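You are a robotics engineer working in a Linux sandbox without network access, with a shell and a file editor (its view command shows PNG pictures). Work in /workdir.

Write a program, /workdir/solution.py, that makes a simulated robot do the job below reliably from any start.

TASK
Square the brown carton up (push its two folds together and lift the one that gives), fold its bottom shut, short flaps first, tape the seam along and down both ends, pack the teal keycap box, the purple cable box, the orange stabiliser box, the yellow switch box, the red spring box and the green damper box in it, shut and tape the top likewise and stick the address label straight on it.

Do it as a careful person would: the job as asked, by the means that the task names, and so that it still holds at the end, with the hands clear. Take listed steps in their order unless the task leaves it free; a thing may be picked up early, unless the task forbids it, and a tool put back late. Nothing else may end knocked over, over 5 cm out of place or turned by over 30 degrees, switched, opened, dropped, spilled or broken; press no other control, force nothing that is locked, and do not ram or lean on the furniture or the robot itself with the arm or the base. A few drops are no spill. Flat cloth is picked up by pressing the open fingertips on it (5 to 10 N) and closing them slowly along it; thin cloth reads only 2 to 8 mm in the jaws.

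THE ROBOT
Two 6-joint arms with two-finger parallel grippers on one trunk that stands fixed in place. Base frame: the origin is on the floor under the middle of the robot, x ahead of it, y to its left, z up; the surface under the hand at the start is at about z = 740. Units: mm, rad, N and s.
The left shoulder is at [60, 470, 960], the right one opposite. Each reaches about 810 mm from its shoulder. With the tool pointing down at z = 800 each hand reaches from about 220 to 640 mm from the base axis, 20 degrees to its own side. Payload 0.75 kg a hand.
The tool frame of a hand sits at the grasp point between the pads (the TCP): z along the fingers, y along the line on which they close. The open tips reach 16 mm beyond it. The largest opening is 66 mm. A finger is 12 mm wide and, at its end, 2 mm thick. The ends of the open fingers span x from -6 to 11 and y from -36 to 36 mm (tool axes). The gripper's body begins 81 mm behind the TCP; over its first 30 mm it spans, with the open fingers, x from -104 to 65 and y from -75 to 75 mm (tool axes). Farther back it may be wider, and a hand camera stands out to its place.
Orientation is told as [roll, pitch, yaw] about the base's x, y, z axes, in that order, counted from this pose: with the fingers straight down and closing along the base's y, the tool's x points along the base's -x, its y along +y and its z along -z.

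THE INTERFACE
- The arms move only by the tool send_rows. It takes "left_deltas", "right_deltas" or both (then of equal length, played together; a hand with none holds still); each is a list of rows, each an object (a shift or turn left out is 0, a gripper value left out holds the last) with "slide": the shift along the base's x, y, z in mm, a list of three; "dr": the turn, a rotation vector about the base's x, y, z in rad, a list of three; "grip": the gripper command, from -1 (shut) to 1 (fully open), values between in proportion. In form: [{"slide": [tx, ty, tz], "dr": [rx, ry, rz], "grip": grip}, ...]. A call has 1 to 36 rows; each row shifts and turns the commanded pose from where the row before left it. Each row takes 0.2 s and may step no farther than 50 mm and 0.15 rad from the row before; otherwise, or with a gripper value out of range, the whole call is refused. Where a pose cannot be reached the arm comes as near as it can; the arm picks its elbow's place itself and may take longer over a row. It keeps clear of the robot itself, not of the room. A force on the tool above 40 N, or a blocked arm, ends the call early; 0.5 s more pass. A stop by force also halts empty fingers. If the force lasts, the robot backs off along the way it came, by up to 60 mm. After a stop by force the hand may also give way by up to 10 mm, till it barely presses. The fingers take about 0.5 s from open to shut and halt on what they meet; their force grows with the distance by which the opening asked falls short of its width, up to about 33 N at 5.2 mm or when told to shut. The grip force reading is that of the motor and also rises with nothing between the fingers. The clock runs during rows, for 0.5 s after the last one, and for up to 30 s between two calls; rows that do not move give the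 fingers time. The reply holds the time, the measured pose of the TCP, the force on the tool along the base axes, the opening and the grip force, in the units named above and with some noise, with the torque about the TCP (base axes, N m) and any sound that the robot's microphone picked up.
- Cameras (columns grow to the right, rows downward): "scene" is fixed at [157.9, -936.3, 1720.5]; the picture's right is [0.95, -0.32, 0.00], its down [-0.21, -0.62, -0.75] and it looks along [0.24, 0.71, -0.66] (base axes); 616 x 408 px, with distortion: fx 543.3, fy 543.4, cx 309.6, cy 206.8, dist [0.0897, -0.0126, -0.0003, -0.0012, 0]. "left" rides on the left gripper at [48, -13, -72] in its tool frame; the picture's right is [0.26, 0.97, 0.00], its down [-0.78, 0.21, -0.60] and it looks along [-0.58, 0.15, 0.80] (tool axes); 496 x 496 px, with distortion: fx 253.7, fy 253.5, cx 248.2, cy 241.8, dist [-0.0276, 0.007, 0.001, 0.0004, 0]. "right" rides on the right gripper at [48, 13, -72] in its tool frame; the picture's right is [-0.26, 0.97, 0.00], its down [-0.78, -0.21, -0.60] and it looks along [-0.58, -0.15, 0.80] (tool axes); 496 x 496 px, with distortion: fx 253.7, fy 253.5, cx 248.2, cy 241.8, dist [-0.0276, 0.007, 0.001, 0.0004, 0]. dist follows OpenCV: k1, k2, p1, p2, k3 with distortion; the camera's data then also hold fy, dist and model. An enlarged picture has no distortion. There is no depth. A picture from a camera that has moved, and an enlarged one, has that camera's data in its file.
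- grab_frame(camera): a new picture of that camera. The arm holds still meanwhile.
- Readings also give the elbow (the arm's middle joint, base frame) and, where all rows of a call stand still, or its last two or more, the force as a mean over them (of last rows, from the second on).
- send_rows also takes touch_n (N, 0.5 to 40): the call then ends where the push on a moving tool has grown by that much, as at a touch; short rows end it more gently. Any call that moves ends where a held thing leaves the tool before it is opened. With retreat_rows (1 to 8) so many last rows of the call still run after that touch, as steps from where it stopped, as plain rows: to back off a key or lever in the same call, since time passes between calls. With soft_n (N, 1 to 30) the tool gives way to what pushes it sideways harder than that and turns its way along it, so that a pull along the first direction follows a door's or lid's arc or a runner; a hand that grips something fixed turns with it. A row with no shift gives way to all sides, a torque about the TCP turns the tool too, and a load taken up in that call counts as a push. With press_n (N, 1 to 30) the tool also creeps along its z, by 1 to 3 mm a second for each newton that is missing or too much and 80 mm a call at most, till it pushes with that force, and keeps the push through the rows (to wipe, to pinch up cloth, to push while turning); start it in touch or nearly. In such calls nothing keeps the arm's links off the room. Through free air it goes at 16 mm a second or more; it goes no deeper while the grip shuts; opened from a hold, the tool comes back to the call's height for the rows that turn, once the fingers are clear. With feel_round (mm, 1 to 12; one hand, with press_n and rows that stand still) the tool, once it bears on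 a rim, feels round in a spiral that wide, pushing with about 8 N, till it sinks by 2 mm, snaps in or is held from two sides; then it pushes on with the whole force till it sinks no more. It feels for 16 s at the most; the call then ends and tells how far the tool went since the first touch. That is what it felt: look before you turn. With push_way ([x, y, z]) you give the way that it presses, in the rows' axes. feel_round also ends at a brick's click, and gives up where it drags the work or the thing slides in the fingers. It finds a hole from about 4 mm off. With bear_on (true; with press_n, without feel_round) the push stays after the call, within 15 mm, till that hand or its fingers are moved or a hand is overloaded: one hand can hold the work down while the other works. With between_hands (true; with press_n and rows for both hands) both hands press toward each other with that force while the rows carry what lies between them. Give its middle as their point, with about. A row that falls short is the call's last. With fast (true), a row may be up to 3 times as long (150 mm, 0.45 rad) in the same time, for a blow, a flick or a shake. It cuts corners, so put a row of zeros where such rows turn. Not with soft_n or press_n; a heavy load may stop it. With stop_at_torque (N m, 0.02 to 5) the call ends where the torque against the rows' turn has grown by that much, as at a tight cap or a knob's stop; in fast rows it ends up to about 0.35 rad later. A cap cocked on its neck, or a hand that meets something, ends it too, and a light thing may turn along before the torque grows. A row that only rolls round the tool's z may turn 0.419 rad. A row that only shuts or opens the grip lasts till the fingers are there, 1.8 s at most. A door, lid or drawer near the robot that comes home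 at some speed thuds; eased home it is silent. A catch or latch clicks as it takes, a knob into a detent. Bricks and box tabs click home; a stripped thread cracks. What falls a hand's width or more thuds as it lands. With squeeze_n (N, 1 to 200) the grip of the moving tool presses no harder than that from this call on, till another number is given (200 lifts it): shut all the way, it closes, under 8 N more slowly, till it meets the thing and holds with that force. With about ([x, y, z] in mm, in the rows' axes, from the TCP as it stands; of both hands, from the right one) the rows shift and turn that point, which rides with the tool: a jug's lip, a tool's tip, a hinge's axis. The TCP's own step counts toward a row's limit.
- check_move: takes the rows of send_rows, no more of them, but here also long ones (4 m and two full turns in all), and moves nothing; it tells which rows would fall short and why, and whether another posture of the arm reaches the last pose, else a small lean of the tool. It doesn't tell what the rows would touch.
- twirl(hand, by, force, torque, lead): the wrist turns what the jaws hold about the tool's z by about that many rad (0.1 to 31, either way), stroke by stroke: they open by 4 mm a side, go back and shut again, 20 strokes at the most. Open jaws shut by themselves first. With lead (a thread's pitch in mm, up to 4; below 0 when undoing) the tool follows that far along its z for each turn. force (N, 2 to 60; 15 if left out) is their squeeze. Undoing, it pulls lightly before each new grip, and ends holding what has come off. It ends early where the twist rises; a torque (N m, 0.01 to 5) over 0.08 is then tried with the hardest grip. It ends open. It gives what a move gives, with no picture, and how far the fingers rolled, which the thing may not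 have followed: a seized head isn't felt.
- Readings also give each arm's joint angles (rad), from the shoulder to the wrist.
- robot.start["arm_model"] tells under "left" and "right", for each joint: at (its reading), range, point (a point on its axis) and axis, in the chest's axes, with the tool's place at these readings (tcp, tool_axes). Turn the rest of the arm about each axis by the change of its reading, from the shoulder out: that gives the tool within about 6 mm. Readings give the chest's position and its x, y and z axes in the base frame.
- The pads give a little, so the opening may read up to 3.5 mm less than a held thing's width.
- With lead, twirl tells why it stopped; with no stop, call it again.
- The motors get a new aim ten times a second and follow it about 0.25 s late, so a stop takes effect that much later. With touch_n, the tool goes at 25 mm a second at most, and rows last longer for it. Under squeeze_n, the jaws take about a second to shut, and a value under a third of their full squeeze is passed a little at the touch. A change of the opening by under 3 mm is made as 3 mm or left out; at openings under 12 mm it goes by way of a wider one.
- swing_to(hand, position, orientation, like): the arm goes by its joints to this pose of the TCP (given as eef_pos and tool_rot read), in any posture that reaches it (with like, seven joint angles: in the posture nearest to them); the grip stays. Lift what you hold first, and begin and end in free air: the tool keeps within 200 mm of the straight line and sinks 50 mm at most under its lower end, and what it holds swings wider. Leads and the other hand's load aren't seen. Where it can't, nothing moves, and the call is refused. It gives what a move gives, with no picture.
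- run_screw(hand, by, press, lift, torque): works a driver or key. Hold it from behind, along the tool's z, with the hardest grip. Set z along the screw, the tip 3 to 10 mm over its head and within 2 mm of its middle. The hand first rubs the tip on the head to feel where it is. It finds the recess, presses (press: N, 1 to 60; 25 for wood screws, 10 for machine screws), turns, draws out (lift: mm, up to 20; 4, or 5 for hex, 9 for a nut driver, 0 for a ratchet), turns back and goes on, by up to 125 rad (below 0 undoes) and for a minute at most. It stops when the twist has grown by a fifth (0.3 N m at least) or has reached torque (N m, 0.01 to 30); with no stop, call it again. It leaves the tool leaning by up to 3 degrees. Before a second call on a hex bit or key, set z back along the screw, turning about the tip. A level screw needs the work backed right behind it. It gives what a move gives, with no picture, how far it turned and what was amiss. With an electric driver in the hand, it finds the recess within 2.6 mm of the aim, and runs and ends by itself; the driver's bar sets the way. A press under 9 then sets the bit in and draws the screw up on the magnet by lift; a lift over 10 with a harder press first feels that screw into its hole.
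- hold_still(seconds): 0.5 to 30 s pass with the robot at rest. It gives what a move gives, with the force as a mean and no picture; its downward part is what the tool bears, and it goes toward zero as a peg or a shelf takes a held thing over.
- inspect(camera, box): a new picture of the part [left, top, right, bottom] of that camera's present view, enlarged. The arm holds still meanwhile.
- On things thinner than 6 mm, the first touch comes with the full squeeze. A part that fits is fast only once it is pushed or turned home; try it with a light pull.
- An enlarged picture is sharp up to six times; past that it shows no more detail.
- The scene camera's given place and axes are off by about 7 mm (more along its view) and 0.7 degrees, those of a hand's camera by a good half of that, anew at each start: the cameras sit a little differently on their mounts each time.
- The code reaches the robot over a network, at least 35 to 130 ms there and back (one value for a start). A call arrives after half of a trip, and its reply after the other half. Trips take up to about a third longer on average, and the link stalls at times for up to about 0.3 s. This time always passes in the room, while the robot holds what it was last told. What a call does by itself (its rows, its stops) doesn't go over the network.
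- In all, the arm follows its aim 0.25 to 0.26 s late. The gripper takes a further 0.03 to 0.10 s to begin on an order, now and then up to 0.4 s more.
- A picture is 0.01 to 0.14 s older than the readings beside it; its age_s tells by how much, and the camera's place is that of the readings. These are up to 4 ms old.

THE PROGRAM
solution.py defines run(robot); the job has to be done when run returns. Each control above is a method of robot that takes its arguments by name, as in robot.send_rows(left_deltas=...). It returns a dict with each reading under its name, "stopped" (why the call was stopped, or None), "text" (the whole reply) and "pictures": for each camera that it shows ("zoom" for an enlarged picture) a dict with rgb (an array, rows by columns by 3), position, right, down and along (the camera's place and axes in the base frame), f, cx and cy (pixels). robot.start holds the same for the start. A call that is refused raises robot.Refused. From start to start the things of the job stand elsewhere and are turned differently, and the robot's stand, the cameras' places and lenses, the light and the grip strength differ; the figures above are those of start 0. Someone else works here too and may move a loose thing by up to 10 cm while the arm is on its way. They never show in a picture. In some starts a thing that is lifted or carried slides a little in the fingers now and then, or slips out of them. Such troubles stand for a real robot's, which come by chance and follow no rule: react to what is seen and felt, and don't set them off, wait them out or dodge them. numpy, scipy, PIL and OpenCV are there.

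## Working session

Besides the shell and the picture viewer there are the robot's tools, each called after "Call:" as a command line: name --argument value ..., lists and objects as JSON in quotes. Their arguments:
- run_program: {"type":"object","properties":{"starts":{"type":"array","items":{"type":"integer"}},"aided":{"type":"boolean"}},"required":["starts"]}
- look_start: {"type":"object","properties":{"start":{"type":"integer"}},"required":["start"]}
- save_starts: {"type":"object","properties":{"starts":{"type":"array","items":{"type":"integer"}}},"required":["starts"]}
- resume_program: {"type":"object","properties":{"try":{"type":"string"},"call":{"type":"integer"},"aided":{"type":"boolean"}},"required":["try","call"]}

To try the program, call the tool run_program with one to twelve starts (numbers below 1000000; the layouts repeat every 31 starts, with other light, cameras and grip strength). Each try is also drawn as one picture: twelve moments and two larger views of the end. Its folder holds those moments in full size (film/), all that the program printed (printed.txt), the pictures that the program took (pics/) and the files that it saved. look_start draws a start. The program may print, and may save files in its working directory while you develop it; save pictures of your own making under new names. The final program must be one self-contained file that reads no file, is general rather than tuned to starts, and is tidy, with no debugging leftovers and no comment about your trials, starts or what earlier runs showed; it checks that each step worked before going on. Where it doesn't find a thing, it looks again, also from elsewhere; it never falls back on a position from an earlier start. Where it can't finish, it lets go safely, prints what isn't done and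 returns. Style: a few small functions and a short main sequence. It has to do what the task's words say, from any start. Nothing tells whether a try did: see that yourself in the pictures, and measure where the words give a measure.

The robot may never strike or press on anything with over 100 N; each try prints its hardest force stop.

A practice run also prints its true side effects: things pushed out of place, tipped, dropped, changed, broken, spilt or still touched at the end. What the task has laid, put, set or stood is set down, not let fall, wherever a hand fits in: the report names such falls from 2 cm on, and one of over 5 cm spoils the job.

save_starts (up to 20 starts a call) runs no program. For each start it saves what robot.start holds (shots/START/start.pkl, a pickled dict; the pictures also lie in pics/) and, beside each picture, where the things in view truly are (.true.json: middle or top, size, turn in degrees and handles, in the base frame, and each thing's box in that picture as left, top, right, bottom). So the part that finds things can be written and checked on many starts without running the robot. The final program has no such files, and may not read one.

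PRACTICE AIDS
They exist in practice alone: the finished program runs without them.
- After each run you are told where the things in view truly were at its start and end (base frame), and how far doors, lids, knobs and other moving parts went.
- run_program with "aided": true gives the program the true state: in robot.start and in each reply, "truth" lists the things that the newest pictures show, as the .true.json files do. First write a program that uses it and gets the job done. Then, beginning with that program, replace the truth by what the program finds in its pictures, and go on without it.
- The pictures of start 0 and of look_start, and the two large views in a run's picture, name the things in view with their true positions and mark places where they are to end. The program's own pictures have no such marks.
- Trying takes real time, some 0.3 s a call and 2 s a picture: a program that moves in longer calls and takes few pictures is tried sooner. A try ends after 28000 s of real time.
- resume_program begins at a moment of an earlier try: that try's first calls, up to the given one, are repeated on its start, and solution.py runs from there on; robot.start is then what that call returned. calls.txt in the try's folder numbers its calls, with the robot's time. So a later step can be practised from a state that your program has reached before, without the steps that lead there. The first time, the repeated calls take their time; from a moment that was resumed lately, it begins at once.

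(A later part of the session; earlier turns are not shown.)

Call:
run_program --starts '[8,12,18,1]' --aided true

```text
start 8: the program ran to its end; ended at 762 s after 342 calls; force stops 0; side effects: none; picture: runs/090_start8/film.png
truly, at the start (base frame, mm): brown carton middle [426.0, 190.0, 742.0], turned -90.0 degrees; teal keycap box middle [313.0, 396.0, 758.0], turned -30.0 degrees; brown carton inside top [384.0, 190.0, 823.0], turned -90.0 degrees; purple cable box middle [451.0, 360.0, 758.0], turned -8.0 degrees; orange stabiliser box middle [613.0, 308.0, 758.0], turned 139.0 degrees; yellow switch box middle [372.0, 592.0, 758.0], turned -4.0 degrees; red spring box middle [633.0, 441.0, 758.0], turned 116.0 degrees; green damper box middle [489.0, 517.0, 758.0], turned -58.0 degrees; address label middle [511.0, -300.0, 815.0], turned -90.0 degrees; brown carton back bottom flap middle [337.0, 30.0, 751.0], turned to 0.0 degrees (shut 90.0, open 0.0); brown carton back wall middle [426.0, 30.0, 751.0], turned to 178.0 degrees (shut 90.0, open 0.0); brown carton front bottom flap middle [337.0, 190.0, 742.0], turned to 0.0 degrees (shut 90.0, open 0.0); brown carton left bottom flap middle [341.0, 225.0, 748.0], turned to 0.0 degrees (shut 90.0, open 0.0); brown carton back top flap middle [515.0, 30.0, 751.0], turned to 0.0 degrees (shut 90.0, open 0.0); brown carton left wall middle [426.0, 225.0, 748.0], turned to 2.0 degrees (shut 90.0, open 0.0); blue tape gun middle [445.0, -171.0, 769.0], turned 10.0 degrees
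truly, at the end (base frame, mm): brown carton middle [352.0, -45.0, 790.0], turned 164.0 degrees; teal keycap box middle [447.0, 50.0, 765.0], turned 163.0 degrees; brown carton inside top [375.0, 33.0, 748.0], turned 164.0 degrees; purple cable box middle [430.0, -9.0, 765.0], turned 163.0 degrees; orange stabiliser box middle [357.0, 40.0, 763.0], turned 76.0 degrees; yellow switch box middle [443.0, 60.0, 801.0], turned 163.0 degrees; red spring box middle [431.0, -9.0, 801.0], turned 161.0 degrees; green damper box middle [376.0, 36.0, 800.0], turned -105.0 degrees; address label middle [511.0, -300.0, 815.0], turned -90.0 degrees; brown carton front top flap middle [343.0, -78.0, 860.0], turned to -56.9 degrees (shut 90.0, open 0.0); brown carton right top flap middle [260.0, 66.0, 875.0], turned to -0.0 degrees (shut 90.0, open 0.0); brown carton back top flap middle [401.0, 146.0, 861.0], turned to -56.3 degrees (shut 90.0, open 0.0); brown carton right wall middle [260.0, 66.0, 790.0], turned to 88.1 degrees (shut 90.0, open 0.0); brown carton left top flap middle [485.0, 3.0, 875.0], turned to -0.0 degrees (shut 90.0, open 0.0); brown carton back wall middle [392.0, 114.0, 790.0], turned to 91.9 degrees (shut 90.0, open 0.0); brown carton right bottom flap middle [299.0, 56.0, 745.0], turned to 89.8 degrees (shut 90.0, open 0.0)
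truly, parts that move: brown carton back bottom flap turns from 90 (shut) to 0 (open) degrees: 0 at the start, -2.4 to 90.3 on the way, 90 at the end; brown carton back wall turns from 90 (shut) to 0 (open) degrees: 178 at the start, 45 to 178 on the way, 91.9 at the end; brown carton front bottom flap turns from 90 (shut) to 0 (open) degrees: 0 at the start, 0 to 90.3 on the way, 90.1 at the end; brown carton left bottom flap turns from 90 (shut) to 0 (open) degrees: 0 at the start, 0 to 149.1 on the way, 89.8 at the end; brown carton back top flap turns from 90 (shut) to 0 (open) degrees: 0 at the start, -97.9 to 1.1 on the way, -56.3 at the end; brown carton left wall turns from 90 (shut) to 0 (open) degrees: 2 at the start, 2 to 97 on the way, 88.1 at the end; brown carton left top flap turns from 90 (shut) to 0 (open) degrees: 0 at the start, 0 to 0.1 on the way, -0 at the end; brown carton front top flap turns from 90 (shut) to 0 (open) degrees: 0 at the start, -98.4 to 0.4 on the way, -56.9 at the end
6 ft-56 rb89
  724 MISHAP at call 294 perform:117 < shut_top:448
Mishap: the left arm cannot reach [282.  67. 824.]
  727   carton [373.  39. 792. -15.] skew 92 [-57.  -0. -56.  -0.] [0.76] | err [-1.37  5.26  1.59] [ 0.02 -0.09  0.67] skew 88 bt-56 ft-56 rb89
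  730   carton [373.  38. 793. -15.] skew 92 [-57.   1. -58.  -0.] [0.75] | err [-1.39  4.66  2.86] [ 0.02 -0.09  0.69] skew 88 bt-56 ft-56 rb89
  730 MISHAP at call 302 perform:117 < shut_top:448
Mishap: the left arm cannot reach [281.  66. 825.]
  733   carton [373.  38. 793. -15.] skew 92 [-57.   1. -58.  -0.] [0.79] | err [-1.5   4.28  3.35] [ 0.02 -0.09  0.75] skew 88 bt-56 ft-56 rb89
  736   carton [373.  38. 794. -15.] skew 92 [-57.   1. -58.  -0.] [0.77] | err [-1.79  4.23  3.92] [ 0.02 -0.09  0.79] skew 88 bt-56 ft-56 rb89
  736 MISHAP at call 310 perform:117 < shut_top:448
Mishap: the left arm cannot reach [281.  65. 826.]
  740   carton [373.  38. 794. -15.] skew 92 [-57.   2. -59.   0.] [0.81] | err [-1.3   3.99  4.07] [ 0.02 -0.09  0.71] skew 88 bt-56 ft-56 rb89
  743   carton [373.  38. 794. -15.] skew 92 [-57.   1. -58.   0.] [0.78] | err [-1.43  4.1   4.11] [ 0.02 -0.09  0.79] skew 88 bt-56 ft-56 rb89
  743 MISHAP at call 318 perform:117 < shut_top:448
Mishap: the left arm cannot reach [281.  65. 827.]
  746   carton [373.  38. 794. -15.] skew 92 [-56.   2. -58.  -0.] [0.78] | err [-1.67  3.92  3.91] [ 0.02 -0.09  0.83] skew 88 bt-56 ft-56 rb89
  749   carton [373.  38. 794. -15.] skew 92 [-57.   1. -58.  -0.] [0.78] | err [-1.42  4.03  3.64] [ 0.02 -0.09  0.82] skew 88 bt-56 ft-56 rb89
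  749 MISHAP at call 326 perform:117 < shut_top:448
Mishap: the left arm cannot reach [281.  65. 826.]
  752   carton [373.  38. 794. -15.] skew 92 [-57.   1. -58.   0.] [0.77] | err [-1.6   4.    3.99] [ 0.02 -0.09  0.66] skew 88 bt-56 ft-56 rb89
  755   carton [373.  38. 794. -15.] skew 92 [-57.   2. -58.  -0.] [0.81] | err [-1.67  3.79  4.23] [ 0.02 -0.09  0.76] skew 88 bt-56 ft-56 rb89
  755 MISHAP at call 334 perform:117 < shut_top:448
Mishap: the left arm cannot reach [281.  65. 827.]
  758   carton [373.  38. 794. -15.] skew 92 [-57.   2. -59.   0.] [0.78] | err [-1.33  3.91  4.54] [ 0.02 -0.09  0.78] skew 88 bt-56 ft-56 rb89
  762   carton [373.  38. 794. -15.] skew 92 [-57.   2. -58.   0.] [0.8] | err [-1.32  3.95  4.3 ] [ 0.02 -0.09  0.71] skew 88 bt-56 ft-56 rb89
  762 MISHAP at call 342 perform:117 < shut_top:448
Mishap: the left arm cannot reach [281.  65. 827.]
  762 GAVE UP shut the top

start 12: the program ran to its end; ended at 608 s after 248 calls; force stops 8, the hardest at 46 N; side effects: post gun is still touched; picture: runs/090_start12/film.png
truly, at the start (base frame, mm): brown carton middle [524.0, 73.0, 742.0], turned -163.0 degrees; teal keycap box middle [346.0, 283.0, 758.0], turned -144.0 degrees; brown carton inside top [512.0, 113.0, 823.0], turned -163.0 degrees; purple cable box middle [615.0, 509.0, 758.0], turned -100.0 degrees; orange stabiliser box middle [439.0, 274.0, 758.0], turned -85.0 degrees; yellow switch box middle [345.0, 422.0, 758.0], turned -5.0 degrees; red spring box middle [653.0, 287.0, 758.0], turned 126.0 degrees; green damper box middle [501.0, 375.0, 758.0], turned -115.0 degrees; address label middle [633.0, -396.0, 815.0], turned -82.0 degrees; brown carton right wall middle [338.0, 15.0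, 745.0], turned to 2.0 degrees (shut 90.0, open 0.0); brown carton back wall middle [372.0, 26.0, 751.0], turned to 178.0 degrees (shut 90.0, open 0.0); brown carton right top flap middle [363.0, -66.0, 745.0], turned to -0.0 degrees (shut 90.0, open 0.0); brown carton back top flap middle [398.0, -59.0, 751.0], turned to 0.0 degrees (shut 90.0, open 0.0); brown carton front bottom flap middle [498.0, 158.0, 742.0], turned to 0.0 degrees (shut 90.0, open 0.0); brown carton back bottom flap middle [345.0, 110.0, 751.0], turned to 0.0 degrees (shut 90.0, open 0.0); brown carton left bottom flap middle [533.0, 164.0, 748.0], turned to 0.0 degrees (shut 90.0, open 0.0)
truly, at the end (base frame, mm): brown carton middle [351.0, -92.0, 869.0], turned -22.0 degrees; teal keycap box middle [294.0, 433.0, 758.0], turned -90.0 degrees; brown carton inside top [381.0, -16.0, 911.0], turned -22.0 degrees; purple cable box middle [615.0, 509.0, 758.0], turned -100.0 degrees; orange stabiliser box middle [466.0, 486.0, 758.0], turned 0.0 degrees; yellow switch box middle [352.0, 488.0, 758.0], turned -90.0 degrees; red spring box middle [653.0, 287.0, 758.0], turned 126.0 degrees; green damper box middle [501.0, 375.0, 758.0], turned -115.0 degrees; address label middle [633.0, -396.0, 815.0], turned -82.0 degrees; blue tape gun middle [477.0, -208.0, 769.0], turned 5.0 degrees; brown carton front top flap middle [351.0, -91.0, 780.0], turned to 0.9 degrees (shut 90.0, open 0.0); brown carton right top flap middle [493.0, -61.0, 784.0], turned to -0.0 degrees (shut 90.0, open 0.0); brown carton right wall middle [493.0, -61.0, 869.0], turned to 87.6 degrees (shut 90.0, open 0.0); brown carton right bottom flap middle [456.0, -44.0, 913.0], turned to 90.0 degrees (shut 90.0, open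 0.0); brown carton front bottom flap middle [366.0, -54.0, 917.0], turned to 90.3 degrees (shut 90.0, open 0.0); label feeder middle [659.0, -393.0, 777.0], turned -82.0 degrees
truly, parts that move: brown carton right wall turns from 90 (shut) to 0 (open) degrees: 2 at the start, 2 to 135 on the way, 87.6 at the end; brown carton back wall turns from 90 (shut) to 0 (open) degrees: 178 at the start, 45 to 178 on the way, 92.4 at the end; brown carton right top flap turns from 90 (shut) to 0 (open) degrees: -0 at the start, -0.1 to -0 on the way, -0 at the end; brown carton back top flap turns from 90 (shut) to 0 (open) degrees: 0 at the start, 0 to 1.1 on the way, 0.6 at the end; brown carton front bottom flap turns from 90 (shut) to 0 (open) degrees: 0 at the start, 0 to 90.3 on the way, 90.3 at the end; brown carton back bottom flap turns from 90 (shut) to 0 (open) degrees: 0 at the start, -2.3 to 90.3 on the way, 90.3 at the end; brown carton left bottom flap turns from 90 (shut) to 0 (open) degrees: 0 at the start, 0 to 149.4 on the way, 90 at the end; brown carton right bottom flap turns from 90 (shut) to 0 (open) degrees: -0 at the start, -0 to 149.4 on the way, 90 at the end
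ngs are from after the stop); the commande
  465 MISHAP at call 184 put:154 < put_back:162 < let_go:177 < recover:221
Mishap: stopped in row 6 (right hand): the force on the tool passed its limit at 40 N (the readings are from after the stop)
  472    >> 189 stopped in row 1 (right hand): the force on the tool passed its limit at 41 N (the readings are from after the stop); the commande
  472 MISHAP at call 189 put:156 < put_back:162 < let_go:177 < recover:221
Mishap: stopped in row 1 (right hand): the force on the tool passed its limit at 41 N (the readings are from after the stop)
  481   carton [382. -14. 870. -22.] skew 88 [90. 92. 90. 92.] [0.81, 0.73] | err [0.49 2.42 0.98] [ 0.07 -0.03 -0.11] skew 88 bb90 fb90 ft0 lb90 rb90
  500   carton [382. -13. 870. -22.] skew 88 [90. 92. 90. 92.] [0.78] | err [0.42 3.1  1.23] [0.14 0.06 0.13] skew 88 bb90 fb90 ft0 lb90
  562    >> 224 heard: snap
  580   seat gun [-0.  0. -5.] [-0. -7.  2.]
  584    >> 231 stopped in row 5 (right hand): the force on the tool passed its limit at 46 N (the readings are from after the stop); the commande
  584 MISHAP at call 231 put:154 < put_back:162 < tape:409
Mishap: stopped in row 5 (right hand): the force on the tool passed its limit at 46 N (the readings are from after the stop)
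  590    >> 235 stopped in row 6 (right hand): the force on the tool passed its limit at 40 N (the readings are from after the stop); the commande
  590 MISHAP at call 235 put:154 < put_back:162 < let_go:177 < recover:221
Mishap: stopped in row 6 (right hand): the force on the tool passed its limit at 40 N (the readings are from after the stop)
  595    >> 239 stopped in row 5 (right hand): the force on the tool passed its limit at 40 N (the readings are from after the stop); the commande
  595 MISHAP at call 239 put:154 < put_back:162 < let_go:177 < recover:221
Mishap: stopped in row 5 (right hand): the force on the tool passed its limit at 40 N (the readings are from after the stop)
  601    >> 243 stopped in row 6 (right hand): the force on the tool passed its limit at 40 N (the readings are from after the stop); the commande
  601 MISHAP at call 243 put:154 < put_back:162 < let_go:177 < recover:221
Mishap: stopped in row 6 (right hand): the force on the tool passed its limit at 40 N (the readings are from after the stop)
  601 GAVE UP tape the bottom
  608    >> 248 stopped in row 1 (right hand): the force on the tool passed its limit at 41 N (the readings are from after the stop); the commande

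start 18: the program ran to its end; ended at 506 s after 207 calls; force stops 1, the hardest at 50 N; side effects: post gun is still touched; picture: runs/090_start18/film.png
truly, at the start (base frame, mm): brown carton middle [426.0, -24.0, 742.0], turned -101.0 degrees; teal keycap box middle [305.0, 229.0, 758.0], turned -162.0 degrees; brown carton inside top [384.0, -16.0, 823.0], turned -101.0 degrees; purple cable box middle [423.0, 200.0, 758.0], turned -156.0 degrees; orange stabiliser box middle [627.0, -110.0, 758.0], turned -27.0 degrees; yellow switch box middle [634.0, 213.0, 758.0], turned 19.0 degrees; red spring box middle [604.0, 334.0, 758.0], turned 84.0 degrees; green damper box middle [538.0, 241.0, 758.0], turned 18.0 degrees; address label middle [486.0, -563.0, 815.0], turned -89.0 degrees; brown carton back bottom flap middle [308.0, -164.0, 751.0], turned to 0.0 degrees (shut 90.0, open 0.0); brown carton back wall middle [395.0, -181.0, 751.0], turned to 178.0 degrees (shut 90.0, open 0.0); brown carton right bottom flap middle [305.0, -199.0, 745.0], turned to -0.0 degrees (shut 90.0, open 0.0); brown carton right wall middle [388.0, -216.0, 745.0], turned to 2.0 degrees (shut 90.0, open 0.0); brown carton left bottom flap middle [349.0, 27.0, 748.0], turned to 0.0 degrees (shut 90.0, open 0.0); brown carton front bottom flap middle [339.0, -7.0, 742.0], turned to 0.0 degrees (shut 90.0, open 0.0); brown carton left wall middle [433.0, 10.0, 748.0], turned to 2.0 degrees (shut 90.0, open 0.0)
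truly, at the end (base frame, mm): brown carton middle [352.0, -95.0, 869.0], turned -21.0 degrees; brown carton inside top [382.0, -19.0, 911.0], turned -21.0 degrees; purple cable box middle [287.0, 286.0, 758.0], turned 135.0 degrees; yellow switch box middle [634.0, 213.0, 758.0], turned 19.0 degrees; red spring box middle [604.0, 334.0, 758.0], turned 84.0 degrees; green damper box middle [538.0, 241.0, 758.0], turned 18.0 degrees; address label middle [486.0, -563.0, 815.0], turned -89.0 degrees; blue tape gun middle [530.0, -322.0, 1278.0], turned 58.0 degrees; palm cover middle [541.0, 465.0, 752.0], turned -95.0 degrees
truly, parts that move: brown carton back bottom flap turns from 90 (shut) to 0 (open) degrees: 0 at the start, -2 to 90.3 on the way, 90.3 at the end; brown carton back wall turns from 90 (shut) to 0 (open) degrees: 178 at the start, 45 to 178 on the way, 92.4 at the end; brown carton right bottom flap turns from 90 (shut) to 0 (open) degrees: -0 at the start, -0 to 149.7 on the way, 90 at the end; brown carton right wall turns from 90 (shut) to 0 (open) degrees: 2 at the start, 2 to 135 on the way, 87.6 at the end; brown carton left bottom flap turns from 90 (shut) to 0 (open) degrees: 0 at the start, 0 to 149 on the way, 90 at the end; brown carton front bottom flap turns from 90 (shut) to 0 (open) degrees: 0 at the start, 0 to 90.3 on the way, 90.2 at the end; brown carton left wall turns from 90 (shut) to 0 (open) degrees: 2 at the start, 2 to 96.4 on the way, 87.6 at the end; brown carton back top flap turns from 90 (shut) to 0 (open) degrees: 0 at the start, 0 to 0.4 on the way, 0.2 at the end
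t 4 at its end (1 is at the shoulder); short by 1.0
  495    >> 196 right hand out of reach, approached as far as the arm can: row 2 (row 2: joint 4 at its end (1 is at the shoulder); short by 4.0 m
  496    >> 197 right hand out of reach, approached as far as the arm can: row 2 (row 2: joint 4 at its end (1 is at the shoulder); short by 4.0 m
  497    >> 198 right hand out of reach, approached as far as the arm can: row 2 (row 2: joint 4 at its end (1 is at the shoulder); short by 4.0 m
  498    >> 199 right hand out of reach, approached as far as the arm can: row 2 (row 2: joint 4 at its end (1 is at the shoulder); short by 4.0 m
  499    >> 200 right hand out of reach, approached as far as the arm can: row 2 (row 2: joint 4 at its end (1 is at the shoulder); short by 6.0 m
  500    >> 201 right hand out of reach, approached as far as the arm can: row 2 (row 2: joint 4 at its end (1 is at the shoulder); short by 5.0 m
  500 MISHAP at call 201 put:149 < put_back:162 < let_go:177 < recover:221
Mishap: the right arm falls short
  501    >> 202 right hand out of reach, approached as far as the arm can: row 2 (row 2: joint 4 at its end (1 is at the shoulder); short by 22.0 
  501 MISHAP at call 202 put:149 < put_back:162 < let_go:177 < recover:221
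Mishap: the right arm falls short
  502    >> 203 right hand out of reach, approached as far as the arm can: row 2 (row 2: joint 4 at its end (1 is at the shoulder); short by 23.0 
  502 MISHAP at call 203 put:149 < put_back:162 < let_go:177 < recover:221
Mishap: the right arm falls short
  503    >> 204 right hand out of reach, approached as far as the arm can: row 1 (row 1: joint 4 at its end (1 is at the shoulder); short by 9.0 m
  503 MISHAP at call 204 put:149 < put_back:162 < let_go:177 < recover:221
Mishap: the right arm falls short
  504    >> 205 right hand out of reach, approached as far as the arm can: row 1 (row 1: the arm can't take that pose from this posture; short by 
  504 MISHAP at call 205 put:149 < put_back:162 < let_go:177 < recover:221
Mishap: the right arm falls short
  505    >> 206 right hand out of reach, approached as far as the arm can: row 1 (row 1: the arm can't take that pose from this posture; short by 
  505 MISHAP at call 206 put:149 < put_back:162 < let_go:177 < recover:221
Mishap: the right arm falls short
  505 GAVE UP tape the bottom
  506    >> 207 right hand out of reach, approached as far as the arm can: row 1 (row 1: the arm can't take that pose from this posture; short by

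start 1: the program ran to its end; ended at 833 s after 311 calls; force stops 8, the hardest at 40 N; side effects: post gun is still touched; post label is still touched; picture: runs/090_start1/film.png
truly, at the start (base frame, mm): brown carton middle [421.0, 91.0, 742.0], turned -88.0 degrees; teal keycap box middle [371.0, 348.0, 758.0], turned 3.0 degrees; brown carton inside top [379.0, 89.0, 823.0], turned -88.0 degrees; purple cable box middle [623.0, 325.0, 758.0], turned 100.0 degrees; orange stabiliser box middle [435.0, 434.0, 758.0], turned 8.0 degrees; yellow switch box middle [473.0, 296.0, 758.0], turned 80.0 degrees; red spring box middle [538.0, 451.0, 758.0], turned -35.0 degrees; green damper box middle [685.0, 430.0, 758.0], turned 128.0 degrees; address label middle [460.0, -418.0, 815.0], turned -95.0 degrees; brown carton front bottom flap middle [332.0, 88.0, 742.0], turned to 0.0 degrees (shut 90.0, open 0.0); brown carton left bottom flap middle [335.0, 123.0, 748.0], turned to 0.0 degrees (shut 90.0, open 0.0); brown carton back bottom flap middle [338.0, -72.0, 751.0], turned to 0.0 degrees (shut 90.0, open 0.0); brown carton left wall middle [420.0, 126.0, 748.0], turned to 2.0 degrees (shut 90.0, open 0.0); brown carton back wall middle [426.0, -69.0, 751.0], turned to 178.0 degrees (shut 90.0, open 0.0); brown carton left top flap middle [505.0, 129.0, 748.0], turned to 0.0 degrees (shut 90.0, open 0.0); brown carton front top flap middle [510.0, 94.0, 742.0], turned to 0.0 degrees (shut 90.0, open 0.0)
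truly, at the end (base frame, mm): brown carton middle [344.0, -95.0, 869.0], turned -21.0 degrees; teal keycap box middle [501.0, 384.0, 758.0], turned 0.0 degrees; purple cable box middle [623.0, 325.0, 758.0], turned 100.0 degrees; orange stabiliser box middle [435.0, 434.0, 758.0], turned 8.0 degrees; yellow switch box middle [409.0, 498.0, 758.0], turned 90.0 degrees; red spring box middle [538.0, 451.0, 758.0], turned -35.0 degrees; green damper box middle [685.0, 430.0, 758.0], turned 128.0 degrees; address label middle [460.0, -418.0, 815.0], turned -95.0 degrees; blue tape gun middle [513.0, -257.0, 787.0], turned 15.0 degrees; label feeder middle [486.0, -420.0, 777.0], turned -95.0 degrees; brown carton right top flap middle [485.0, -63.0, 784.0], turned to -0.0 degrees (shut 90.0, open 0.0); brown carton front top flap middle [344.0, -95.0, 780.0], turned to -0.1 degrees (shut 90.0, open 0.0); brown carton right bottom flap middle [448.0, -47.0, 913.0], turned to 90.0 degrees (shut 90.0, open 0.0); brown carton front bottom flap middle [359.0, -58.0, 917.0], turned to 90.3 degrees (shut 90.0, open 0.0); brown carton back bottom flap middle [395.0, 17.0, 917.0], turned to 90.3 degrees (shut 90.0, open 0.0); brown carton back top flap middle [409.0, 54.0, 780.0], turned to 1.1 degrees (shut 90.0, open 0.0)
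truly, parts that move: brown carton front bottom flap turns from 90 (shut) to 0 (open) degrees: 0 at the start, 0 to 90.3 on the way, 90.3 at the end; brown carton left bottom flap turns from 90 (shut) to 0 (open) degrees: 0 at the start, 0 to 149.1 on the way, 90 at the end; brown carton back bottom flap turns from 90 (shut) to 0 (open) degrees: 0 at the start, -2.4 to 90.3 on the way, 90.3 at the end; brown carton left wall turns from 90 (shut) to 0 (open) degrees: 2 at the start, 2 to 97 on the way, 87.6 at the end; brown carton back wall turns from 90 (shut) to 0 (open) degrees: 178 at the start, 45 to 178 on the way, 92.4 at the end; brown carton left top flap turns from 90 (shut) to 0 (open) degrees: 0 at the start, 0 to 0 on the way, 0 at the end; brown carton front top flap turns from 90 (shut) to 0 (open) degrees: 0 at the start, -0.1 to 0.5 on the way, -0.1 at the end; brown carton back top flap turns from 90 (shut) to 0 (open) degrees: 0 at the start, 0 to 1.5 on the way, 1.1 at the end
0 N (the readings are from after the stop); the commande
  795 MISHAP at call 283 put:154 < put_back:162 < tape:409
Mishap: stopped in row 5 (right hand): the force on the tool passed its limit at 40 N (the readings are from after the stop)
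  801    >> 287 stopped in row 5 (right hand): the force on the tool passed its limit at 40 N (the readings are from after the stop); the commande
  801 MISHAP at call 287 put:154 < put_back:162 < let_go:177 < recover:221
Mishap: stopped in row 5 (right hand): the force on the tool passed its limit at 40 N (the readings are from after the stop)
  806    >> 291 stopped in row 5 (right hand): the force on the tool passed its limit at 40 N (the readings are from after the stop); the commande
  806 MISHAP at call 291 put:154 < put_back:162 < let_go:177 < recover:221
Mishap: stopped in row 5 (right hand): the force on the tool passed its limit at 40 N (the readings are from after the stop)
  811    >> 295 stopped in row 5 (right hand): the force on the tool passed its limit at 40 N (the readings are from after the stop); the commande
  811 MISHAP at call 295 put:154 < put_back:162 < let_go:177 < recover:221
Mishap: stopped in row 5 (right hand): the force on the tool passed its limit at 40 N (the readings are from after the stop)
  817    >> 299 stopped in row 5 (right hand): the force on the tool passed its limit at 40 N (the readings are from after the stop); the commande
  817 MISHAP at call 299 put:154 < put_back:162 < let_go:177 < recover:221
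Mishap: stopped in row 5 (right hand): the force on the tool passed its limit at 40 N (the readings are from after the stop)
  822    >> 303 stopped in row 5 (right hand): the force on the tool passed its limit at 40 N (the readings are from after the stop); the commande
  822 MISHAP at call 303 put:154 < put_back:162 < let_go:177 < recover:221
Mishap: stopped in row 5 (right hand): the force on the tool passed its limit at 40 N (the readings are from after the stop)
  828    >> 307 stopped in row 5 (right hand): the force on the tool passed its limit at 40 N (the readings are from after the stop); the commande
  828 MISHAP at call 307 put:154 < put_back:162 < let_go:177 < recover:221
Mishap: stopped in row 5 (right hand): the force on the tool passed its limit at 40 N (the readings are from after the stop)
  828 GAVE UP tape the bottom
  833    >> 311 stopped in row 5 (right hand): the force on the tool passed its limit at 40 N (the readings are from after the stop); the commande
```

```bash
cd /workdir; cut -c1-200 runs/090_start12/printed.txt | head -60; echo; cut -c1-200 runs/090_start1/printed.txt | head -70
```

```text
   24 == 0 look round done at call 21
   24 == 1 choose the places done at call 21
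  119 == 2 make room done at call 63
  138   carton [ 448.  170.  826. -125.] skew 2 [-0. -0. -0.  0.] [0.75, 0.0] | err [-1.76  4.22  2.36] [-0.17  0.13  0.42] skew 2 bt0 ft0 lb0 rt0
  152   carton [404. 183. 828. -94.] skew 2 [-0. -0. -0.  0.] [0.8, 0.0] | err [-2.3   3.54  4.79] [-0.13 -0.15  0.04] skew 2 bt0 fb0 ft0 lb0
  186   carton [407. 194. 825. -94.] skew 33 [-0. -0. -0.  0.] [0.86, 0.26, 0.36] | err [-1.65  3.94  0.85] [-0.44 -0.05  0.09] skew 32 bt0 lb0
  227   carton [400.  53. 826. -94.] skew 92 [-0. -0.  0.  0.] [0.73, 0.3, 0.35, 0.0] | err [-0.52  1.25  1.68] [-0.08  0.06  0.2 ] skew 91 bt0 lb0
  227 == 3 square the carton up done at call 101
  253   carton [388.  21. 869. -91.] skew 88 [ 0. -0. -2. -1.] [0.89, 0.26] | err [0.03 1.98 0.37] [ 0.05 -0.01  0.37] skew 88 bb0 fb0 lb0
  253 == 4 stand it on its top done at call 113
  289   carton [389.  24. 870. -91.] skew 88 [-0. 92. -1. 92.] [0.82, 0.74, 0.75, 0.64] | err [0.04 3.15 1.37] [0.07 0.01 0.02] skew 89 bb0 fb0 lb89 rb89
  289 == 5 fold the short flaps done at call 122
  316   carton [383. -15. 870. -22.] skew 88 [ 1. 92. -2. 92.] [0.87, 0.0] | err [0.41 0.77 1.41] [-0.01 -0.04  0.15] skew 88 bb0 bt0 fb0 ft0 lb88 rb88
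  351   carton [383. -14. 869. -22.] skew 88 [52. 92. 52. 92.] [0.87, 0.62, 0.68, 0.42] | err [0.87 1.96 0.08] [ 0.1  -0.03  0.1 ] skew 88 bb52 fb52 ft0 lb89 rb89
  351 == 6 fold the long flaps done at call 144
  367   seat gun [ 6.  0. -2.] [ 0. -1. -1.]
  368   carton [383. -13. 870. -22.] skew 88 [51. 92. 53. 92.] [0.8] | err [0.44 2.96 0.66] [ 0.1  -0.01  0.3 ] skew 88 bb52 fb52 ft0 lb89 rb89
  436    >> 173 heard: snap
  455   seat gun [-1. -0. -4.] [ 0. -7.  3.]
  460    >> 180 stopped in row 6 (right hand): the force on the tool passed its limit at 40 N (the readings are from after the stop); the commande
  460 MISHAP at call 180 put:154 < put_back:162 < tape:409
Mishap: stopped in row 6 (right hand): the force on the tool passed its limit at 40 N (the readings are from after the stop)
  465    >> 184 stopped in row 6 (right hand): the force on the tool passed its limit at 40 N (the readings are from after the stop); the commande
  465 MISHAP at call 184 put:154 < put_back:162 < let_go:177 < recover:221
Mishap: stopped in row 6 (right hand): the force on the tool passed its limit at 40 N (the readings are from after the stop)
  472    >> 189 stopped in row 1 (right hand): the force on the tool passed its limit at 41 N (the readings are from after the stop); the commande
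  472 MISHAP at call 189 put:156 < put_back:162 < let_go:177 < recover:221
Mishap: stopped in row 1 (right hand): the force on the tool passed its limit at 41 N (the readings are from after the stop)
  481   carton [382. -14. 870. -22.] skew 88 [90. 92. 90. 92.] [0.81, 0.73] | err [0.49 2.42 0.98] [ 0.07 -0.03 -0.11] skew 88 bb90 fb90 ft0 lb90 rb90
  500   carton [382. -13. 870. -22.] skew 88 [90. 92. 90. 92.] [0.78] | err [0.42 3.1  1.23] [0.14 0.06 0.13] skew 88 bb90 fb90 ft0 lb90
  562    >> 224 heard: snap
  580   seat gun [-0.  0. -5.] [-0. -7.  2.]
  584    >> 231 stopped in row 5 (right hand): the force on the tool passed its limit at 46 N (the readings are from after the stop); the commande
  584 MISHAP at call 231 put:154 < put_back:162 < tape:409
Mishap: stopped in row 5 (right hand): the force on the tool passed its limit at 46 N (the readings are from after the stop)
  590    >> 235 stopped in row 6 (right hand): the force on the tool passed its limit at 40 N (the readings are from after the stop); the commande
  590 MISHAP at call 235 put:154 < put_back:162 < let_go:177 < recover:221
Mishap: stopped in row 6 (right hand): the force on the tool passed its limit at 40 N (the readings are from after the stop)
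  595    >> 239 stopped in row 5 (right hand): the force on the tool passed its limit at 40 N (the readings are from after the stop); the commande
  595 MISHAP at call 239 put:154 < put_back:162 < let_go:177 < recover:221
Mishap: stopped in row 5 (right hand): the force on the tool passed its limit at 40 N (the readings are from after the stop)
  601    >> 243 stopped in row 6 (right hand): the force on the tool passed its limit at 40 N (the readings are from after the stop); the commande
  601 MISHAP at call 243 put:154 < put_back:162 < let_go:177 < recover:221
Mishap: stopped in row 6 (right hand): the force on the tool passed its limit at 40 N (the readings are from after the stop)
  601 GAVE UP tape the bottom
  608    >> 248 stopped in row 1 (right hand): the force on the tool passed its limit at 41 N (the readings are from after the stop); the commande

   25   note teal [382. 349. 761.] err [10.8  0.5  3.3] -0.3
   25   note purple [634. 325. 762.] err [11.2 -0.3  3.9] 0.2
   25   note orange [446. 434. 761.] err [11.4 -0.4  2.9] 0.2
   25   note yellow [484. 296. 761.] err [10.7 -0.5  2.9] -0.3
   25   note red [550. 450. 761.] err [11.9 -0.6  3. ] -0.4
   25   note green [697. 430. 762.] err [11.5 -0.4  4.3] -0.6
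   25   note gun [ 523. -263.  770.] err [10.1  0.3  1. ] 0.4
   25   note teal [382. 348. 758.] err [10.8  0.5  0.5] -0.3
   25   note purple [634. 325. 759.] err [11.1 -0.3  1. ] 0.2
   25   note orange [446. 434. 758.] err [11.4 -0.4  0.1] 0.2
   25   note yellow [484. 295. 758.] err [10.7 -0.5  0.1] -0.5
   25   note red [550. 450. 758.] err [11.8 -0.7  0.3] -0.4
   25   note green [696. 430. 759.] err [11.4 -0.5  1.5] -0.6
   25   note gun [ 523. -263.  767.] err [10.   0.3 -1.8] 0.4
   25   note label [ 470. -418.  816.] err [10.3  0.2  0.5] -0.3
   25 == 0 look round done at call 21
   25 == 1 choose the places done at call 21
   53   note teal [381. 349. 758.] err [10.   0.8 -0.3] -0.0
   55   note teal [381. 349. 758.] err [10.   0.9 -0.3] -0.0
   77   note yellow [484. 296. 758.] err [11.1 -0.3 -0.3] -0.0
   79   note yellow [484. 295. 758.] err [11.  -0.6 -0.4] -0.1
   97 == 2 make room done at call 49
  115   carton [405. 126. 826. -89.] skew 2 [-0. -0.  0.  0.] [0.81, 0.82] | err [10.01  0.15  2.24] [-0.27  0.18 -0.15] skew 2 fb0
  152   carton [404. 120. 825. -88.] skew 2 [-0. -0.  0.  0.] [0.84, 0.26, 0.83] | err [10.5   0.35  1.36] [-0.06  0.32 -0.18] skew 2 fb0
  189   carton [403. 115. 825. -88.] skew 2 [-0. -0.  0.  0.] [0.84, 0.24, 0.83] | err [9.9  0.42 1.26] [-0.06  0.32 -0.1 ] skew 2 fb0
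  205   carton [403. 126. 825. -89.] skew 2 [-0. -0.  0.  0.] [0.82, 0.83] | err [9.7  0.11 1.67] [-0.05  0.   -0.09] skew 2 fb0
  241   carton [403. 120. 825. -89.] skew 2 [-0. -0.  0.  0.] [0.82, 0.28, 0.8] | err [10.21  0.57  1.12] [-0.06  0.31 -0.11] skew 2 fb0
  278   carton [402. 116. 825. -88.] skew 2 [-0. -0.  0.  0.] [0.41, 0.25, 0.83] | err [10.02  0.44  1.4 ] [-0.06  0.31 -0.09] skew 2 fb0
  294   carton [403. 127. 825. -89.] skew 2 [-0. -0.  0.  0.] [0.77, 0.79] | err [9.74 0.21 1.78] [-0.05 -0.   -0.18] skew 2 fb0
  330   carton [402. 122. 825. -89.] skew 2 [-0. -0.  0.  0.] [0.82, 0.29, 0.83] | err [10.42  0.68  1.39] [-0.06  0.3  -0.13] skew 2 fb0
  330 MISHAP at call 125 square_up:309
Mishap: the carton does not stay square
  334   carton [402. 121. 826. -89.] skew 2 [-0. -0.  0.  0.] [0.82] | err [9.89 0.28 2.16] [-0.05 -0.01 -0.16] skew 2 fb0
  370   carton [404. 117. 825. -88.] skew 2 [-0. -0.  0.  0.] [0.81, 0.25, 0.82] | err [10.33  0.49  1.38] [-0.06  0.32 -0.04] skew 2 fb0
  386   carton [402. 125. 825. -89.] skew 2 [-0. -0.  0.  0.] [0.79, 0.79] | err [ 9.88 -0.26  1.94] [-0.05 -0.   -0.2 ] skew 2 fb0
  423   carton [401. 121. 825. -88.] skew 3 [-0. -0.  0.  0.] [0.83, 0.27, 0.83] | err [10.    0.1   1.01] [-0.06  0.31 -0.06] skew 2 fb0
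  460   carton [400. 117. 825. -88.] skew 3 [-0. -0.  0.  0.] [0.83, 0.28, 0.84] | err [10.08  0.31  1.33] [-0.07  0.31 -0.08] skew 2 fb0
  476   carton [402. 126. 825. -89.] skew 3 [-0. -0.  0.  0.] [0.82, 0.83] | err [9.86 0.11 1.43] [-0.05  0.   -0.17] skew 2 fb0
  512   carton [402. 138. 824. -88.] skew 33 [-0. -0.  0.  0.] [0.68, 0.22, 0.33] | err [ 9.96  0.95 -0.27] [-0.33  0.03 -0.15] skew 32 
  553   carton [416.  56. 823. -89.] skew 91 [-0. -0.  0.  0.] [0.67, 0.25, 0.26, 0.14] | err [19.22  0.3  -1.03] [-0.07  0.01 -0.15] skew 91 
  553 MISHAP at call 199 square_up:309
Mishap: the carton does not stay square
  557   carton [410.  54. 823. -88.] skew 91 [-0. -0.  0.  0.] [0.67] | err [13.32 -1.63 -0.49] [-0.09 -0.02  0.57] skew 91 
  557 == 3 square the carton up done at call 203
  582   carton [388.  20. 869. -90.] skew 88 [-1. -1. -0. -1.] [0.92, 0.26] | err [10.83 -0.8   0.02] [-0.   -0.   -0.22] skew 87 fb0
  582 == 4 stand it on its top done at call 215
  618   carton [389.  21. 869. -89.] skew 88 [-1. 92. -1. 92.] [0.87, 0.75, 0.77, 0.65] | err [10.64 -1.34 -0.08] [ 0.07  0.02 -0.28] skew 88 fb0 lb89 rb88
  618 == 5 fold the short flaps done at call 224
  645   carton [385. -20. 869. -22.] skew 88 [ 0. 92. -1. 92.] [0.78, 0.11] | err [11.08 -0.31  0.  ] [ 0.06 -0.08 -0.36] skew 88 bb0 fb0 ft0 lb88 rb88
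  682   carton [384. -22. 867. -21.] skew 87 [51. 92. 52. 92.] [0.75, 0.49, 0.54, 0.3] | err [10.75 -1.71 -2.12] [ 0.08 -0.08  0.3 ] skew 88 bb52 fb50 ft0 lb90 rb90
  682 == 6 fold the long flaps done at call 247
  698   note gun [ 522. -263.  765.] err [ 9.27 -0.3  -3.68] 0.0
  700   note gun [ 523. -263.  764.] err [10.36  0.36 -4.6 ] -0.0
  711   carton [384. -19. 870. -22.] skew 88 [53. 92. 53. 92.] [0.83] | err [9.9  1.45 0.87] [ 0.24 -0.02 -0.38] skew 88 bb52 ft0 lb90 rb90
  773    >> 276 heard: snap
  795    >> 283 stopped in row 5 (right hand): the force on the tool passed its limit at 40 N (the readings are from after the stop); the commande
  795 MISHAP at call 283 put:154 < put_back:162 < tape:409
Mishap: stopped in row 5 (right hand): the force on the tool passed its limit at 40 N (the readings are from after the stop)
  801    >> 287 stopped in row 5 (right hand): the force on the tool passed its limit at 40 N (the readings are from after the stop); the commande
  801 MISHAP at call 287 put:154 < put_back:162 < let_go:177 < recover:221
Mishap: stopped in row 5 (right hand): the force on the tool passed its limit at 40 N (the readings are from after the stop)
  806    >> 291 stopped in row 5 (right hand): the force on the tool passed its limit at 40 N (the readings are from after the stop); the commande
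  806 MISHAP at call 291 put:154 < put_back:162 < let_go:177 < recover:221
Mishap: stopped in row 5 (right hand): the force on the tool passed its limit at 40 N (the readings are from after the stop)
  811    >> 295 stopped in row 5 (right hand): the force on the tool passed its limit at 40 N (the readings are from after the stop); the commande
  811 MISHAP at call 295 put:154 < put_back:162 < let_go:177 < recover:221
Mishap: stopped in row 5 (right hand): the force on the tool passed its limit at 40 N (the readings are from after the stop)
  817    >> 299 stopped in row 5 (right hand): the force on the tool passed its limit at 40 N (the readings are from after the stop); the commande
  817 MISHAP at call 299 put:154 < put_back:162 < let_go:177 < recover:221
Mishap: stopped in row 5 (right hand): the force on the tool passed its limit at 40 N (the readings are from after the stop)
```

```bash
cd /workdir; cut -c1-220 runs/090_start18/printed.txt | head -48; echo; cut -c1-200 runs/090_start8/printed.txt | head -64
```

```text
   24 == 0 look round done at call 21
   24 == 1 choose the places done at call 21
   86   seat purple [ 7.  0. -1.] [0. 1. 0.]
  149 == 2 make room done at call 78
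  165   carton [403.  21. 826. -91.] skew 2 [-0. -0.  0.  0.] [0.84, 0.84] | err [0.66 0.32 3.17] [-0.12 -0.14 -0.45] skew 2 fb0 ft0 lb0
  202   carton [404.  32. 825. -91.] skew 32 [-0. -0.  0.  0.] [0.85, 0.52, 0.43] | err [0.92 0.65 0.85] [-0.25 -0.   -0.19] skew 32 lb0
  241   carton [406. -44. 825. -90.] skew 91 [-0. -0.  0.  0.] [0.85, 0.27, 0.26, 0.25] | err [ 0.55 -0.69  1.31] [-0.06  0.02 -0.11] skew 91 lb0
  241 == 3 square the carton up done at call 108
  250    >> 111 right hand out of reach, approached as far as the arm can: row 2 (row 2: the arm would meet the robot's body; short by 7.0 mm and 
  268   carton [392.  21. 870. -91.] skew 88 [ 1.  0. -2.  1.] [0.94, 0.21] | err [ 1.45 -1.28  1.1 ] [-0.   -0.01 -0.25] skew 88 bb-1 fb0 lb0
  268 == 4 stand it on its top done at call 121
  304   carton [393.  24. 871. -90.] skew 88 [-0. 92. -2. 92.] [0.94, 0.86, 0.85, 0.75] | err [ 1.64 -0.81  1.68] [ 0.05  0.   -0.21] skew 88 bb-1 fb0 lb88 rb89
  304 == 5 fold the short flaps done at call 130
  330   carton [385. -20. 870. -22.] skew 88 [ 1. 92. -0. 92.] [0.91, 0.0] | err [ 2.11 -0.62  1.34] [-0.01 -0.06 -0.41] skew 88 bb0 fb0 lb88 rb89
  366   carton [384. -22. 869. -22.] skew 88 [53. 92. 52. 92.] [0.91, 0.69, 0.72, 0.48] | err [ 1.85 -0.94  0.08] [ 0.06 -0.03 -0.29] skew 88 bb52 fb52 ft1 lb90 rb90
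  366 == 6 fold the long flaps done at call 152
  380    >> 154 right hand out of reach, approached as far as the arm can: row 23 (row 23: the arm would meet the robot's body; short by 5.0 mm an
  381    >> 155 right hand out of reach, approached as far as the arm can: row 1 (row 1: the arm would meet the robot's body; short by 5.0 mm and 
  382    >> 156 right hand out of reach, approached as far as the arm can: row 1 (row 1: the arm would meet the robot's body; short by 9.0 mm and 
  383    >> 157 right hand out of reach, approached as far as the arm can: row 1 (row 1: the arm would meet the robot's body; short by 14.0 mm and
  384    >> 158 right hand out of reach, approached as far as the arm can: row 1 (row 1: the arm would meet the robot's body; short by 17.0 mm and
  387   note gun [ 463. -404.  763.] err [ 3.72  0.39 -5.94] -0.0
  397   carton [385. -22. 870. -22.] skew 88 [52. 92. 53. 92.] [0.92] | err [ 2.28 -0.63  1.05] [-0.01  0.02 -0.28] skew 87 bb52 fb52 lb90
  458    >> 186 heard: snap
  480    >> 193 stopped in row 4 (right hand): the force on the tool passed its limit at 50 N (the readings are from after the stop); the commande
  480 MISHAP at call 193 put:154 < put_back:162 < tape:409
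Mishap: stopped in row 4 (right hand): the force on the tool passed its limit at 50 N (the readings are from after the stop)
  494    >> 195 right hand out of reach, approached as far as the arm can: row 23 (row 23: joint 4 at its end (1 is at the shoulder); short by 1.0
  495    >> 196 right hand out of reach, approached as far as the arm can: row 2 (row 2: joint 4 at its end (1 is at the shoulder); short by 4.0 m
  496    >> 197 right hand out of reach, approached as far as the arm can: row 2 (row 2: joint 4 at its end (1 is at the shoulder); short by 4.0 m
  497    >> 198 right hand out of reach, approached as far as the arm can: row 2 (row 2: joint 4 at its end (1 is at the shoulder); short by 4.0 m
  498    >> 199 right hand out of reach, approached as far as the arm can: row 2 (row 2: joint 4 at its end (1 is at the shoulder); short by 4.0 m
  499    >> 200 right hand out of reach, approached as far as the arm can: row 2 (row 2: joint 4 at its end (1 is at the shoulder); short by 6.0 m
  500    >> 201 right hand out of reach, approached as far as the arm can: row 2 (row 2: joint 4 at its end (1 is at the shoulder); short by 5.0 m
  500 MISHAP at call 201 put:149 < put_back:162 < let_go:177 < recover:221
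Mishap: the right arm falls short
  501    >> 202 right hand out of reach, approached as far as the arm can: row 2 (row 2: joint 4 at its end (1 is at the shoulder); short by 22.0 
  501 MISHAP at call 202 put:149 < put_back:162 < let_go:177 < recover:221
Mishap: the right arm falls short
  502    >> 203 right hand out of reach, approached as far as the arm can: row 2 (row 2: joint 4 at its end (1 is at the shoulder); short by 23.0 
  502 MISHAP at call 203 put:149 < put_back:162 < let_go:177 < recover:221
Mishap: the right arm falls short
  503    >> 204 right hand out of reach, approached as far as the arm can: row 1 (row 1: joint 4 at its end (1 is at the shoulder); short by 9.0 m
  503 MISHAP at call 204 put:149 < put_back:162 < let_go:177 < recover:221
Mishap: the right arm falls short
  504    >> 205 right hand out of reach, approached as far as the arm can: row 1 (row 1: the arm can't take that pose from this posture; short by 
  504 MISHAP at call 205 put:149 < put_back:162 < let_go:177 < recover:221
Mishap: the right arm falls short

   24   note teal [307. 399. 758.] err [-6.3  3.3 -0. ] -0.0
   24   note purple [446. 365. 757.] err [-5.2  4.5 -0.7] 0.5
   24   note orange [609. 314. 757.] err [-4.   6.4 -1.1] 1.3
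   24   note yellow [364. 597. 756.] err [-7.6  5.4 -1.8] 0.9
   24   note red [628. 448. 757.] err [-5.3  7.  -1.4] 0.8
   24   note green [482. 523. 757.] err [-6.7  5.7 -1.2] 0.7
   24   note teal [307. 399. 759.] err [-6.3  3.3  1. ] -0.0
   24   note purple [446. 365. 758.] err [-5.2  4.6  0.4] 0.4
   24   note orange [609. 314. 758.] err [-4.   6.4 -0. ] 1.2
   24   note yellow [364. 598. 757.] err [-7.6  5.5 -0.7] 1.0
   24   note red [628. 448. 758.] err [-5.3  7.  -0.4] 1.0
   24   note green [482. 523. 758.] err [-6.7  5.7 -0.1] 0.7
   24 == 0 look round done at call 21
   24 == 1 choose the places done at call 21
   53   note teal [308. 399. 758.] err [-5.3  3.   0.1] 0.3
   54   note teal [308. 399. 758.] err [-5.5  3.1  0.2] 0.3
   76   note purple [446. 364. 758.] err [-5.   4.1  0.1] 0.3
   93 == 2 make room done at call 49
  112   carton [404. 223. 827. -89.] skew 2 [-0. -0. -0.  0.] [0.8, 0.8] | err [-4.66  3.97  3.21] [-0.12  0.22  0.7 ] skew 2 fb0
  148   carton [405. 233. 824. -89.] skew 33 [-0. -0. -0.  0.] [0.81, 0.27, 0.43] | err [-5.25  3.76 -0.31] [-0.2   0.08  0.8 ] skew 32 
  190   carton [413.  56. 825. -89.] skew 90 [-0. -0.  0.  0.] [0.86, 0.29, 0.26, 0.24] | err [-2.5   4.89  1.51] [-0.07  0.01  0.69] skew 91 
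  190 == 3 square the carton up done at call 80
  216   carton [388.  48. 870. -91.] skew 89 [-0.  0. -1.  0.] [0.95, 0.32] | err [-2.05  4.02  1.05] [-0.   -0.02  0.28] skew 88 bb0 fb0
  216 == 4 stand it on its top done at call 92
  251   carton [388.  52. 871. -91.] skew 88 [-1. 92. -1. 92.] [0.89, 0.82, 0.84, 0.72] | err [-1.85  4.35  1.62] [ 0.05 -0.01  0.51] skew 88 bb0 fb0 lb88 rb87
  251 == 5 fold the short flaps done at call 101
  276   carton [354.  29. 871. -22.] skew 88 [ 0. 92. -1. 92.] [0.84, 0.17] | err [-1.65  4.05  2.01] [ 0.06 -0.09  0.63] skew 88 bb0 fb0 ft0 lb88 rb87
  307   carton [353.  27. 871. -22.] skew 88 [53. 92. 53. 92.] [0.76, 0.53, 0.61, 0.38] | err [-1.98  3.59  2.3 ] [ 0.05 -0.1   0.81] skew 88 bb52 fb52 ft0 lb88 rb88
  307 == 6 fold the long flaps done at call 123
  314    >> 124 right hand out of reach, approached as far as the arm can: row 23 (row 23: the arm would meet the robot's body; short by 11.0 mm a
  315    >> 125 right hand out of reach, approached as far as the arm can: row 1 (row 1: the arm would meet the robot's body; short by 10.0 mm and
  316    >> 126 right hand out of reach, approached as far as the arm can: row 2 (row 2: the arm would meet the robot's body; short by 5.0 mm and 
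  319    >> 129 right hand out of reach, approached as far as the arm can: row 1 (row 1: the arm would meet the robot's body; short by 15.0 mm and
  320    >> 130 right hand out of reach, approached as far as the arm can: row 1 (row 1: the arm would meet the robot's body; short by 15.0 mm and
  332   carton [353.  27. 871. -22.] skew 88 [51. 92. 52. 92.] [0.81] | err [-2.94  3.69  2.46] [ 0.16 -0.    0.78] skew 88 bb52 fb52 ft0 rb88
  395    >> 156 heard: snap
  414   seat gun [-7. -1.  4.] [-2. -0.  1.]
  428   carton [351.  27. 871. -21.] skew 88 [90. 92. 90. 92.] [0.78, 0.67] | err [-3.58  3.15  1.53] [ 0.05 -0.03  1.07] skew 88 bb90 fb90 ft0 lb90 rb90
  428 == 7 tape the bottom done at call 169
  473   carton [363.  38. 791. -16.] skew 92 [-2. -0.  2.  1.] [0.81, 0.76] | err [-1.57  4.72  1.34] [0.01 0.04 0.75] skew 88 bb90 bt0 fb90 ft0 lb89
  473 == 8 turn the carton over done at call 179
  508   carton [363.  39. 792. -16.] skew 92 [-57.   0. -57.  -0.] [0.74, 0.62, 0.54, 0.33] | err [-1.34  5.32  2.16] [ 0.08 -0.07  0.76] skew 88 bt-56 fb90 ft-57 rb89
  508 == 9 open it wide done at call 189
  514   note teal [287. 543. 758.] err [-6.54  3.29  0.21] 0.6
  516   note teal [288. 543. 758.] err [-6.27  3.1  -0.24] -0.1
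  525   carton [363.  40. 790. -16.] skew 92 [-57.  -0. -53.  -1.] [0.91] | err [-0.93  5.73 -0.07] [-0.06  0.03  0.55] skew 88 ft-57
  543 == 10 pack the teal box done at call 206
  552   note purple [447. 591. 758.] err [-7.37  4.54  0.04] 0.8
  554   note purple [447. 591. 758.] err [-7.46  4.57 -0.22] 0.7
  563   carton [365.  42. 789. -15.] skew 92 [-57.  -1. -52.  -1.] [0.92]
  572   seat purple [0. 0. 0.] [0. 0. 0.]
  582 == 11 pack the purple box done at call 224
  588   note orange [608. 313. 758.] err [-4.71  5.27 -0.07] 0.8
  590   note orange [608. 313. 758.] err [-4.71  5.2   0.23] 0.8
  599   carton [366.  41. 788. -15.] skew 92 [-57.  -1. -51.  -1.] [0.93] | err [-1.29  6.04 -1.5 ] [0.02 0.   0.79] skew 88 bt-56 ft-57
  614 == 12 pack the orange box done at call 240
  618   note yellow [365. 596. 758.] err [-6.65  3.79 -0.36] 0.6
  620   note yellow [365. 596. 758.] err [-6.95  3.86 -0.5 ] 0.5
  629   carton [373.  39. 789. -15.] skew 92 [-57.  -1. -52.  -1.] [0.94] | err [-1.06  6.41 -1.38] [-0.07  0.    0.79] skew 88 ft-57
  645 == 13 pack the yellow box done at call 256
  657   note red [627. 447. 758.] err [-5.93  5.77 -0.41] 0.7
  659   note red [627. 447. 758.] err [-5.86  6.   -0.33] 0.6
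  668   carton [374.  40. 789. -15.] skew 92 [-57.  -1. -52.  -1.] [0.89] | err [-0.67  6.76 -1.75] [-0.26  0.25  1.13] skew 87 ft-56
  690 == 14 pack the red box done at call 274
```

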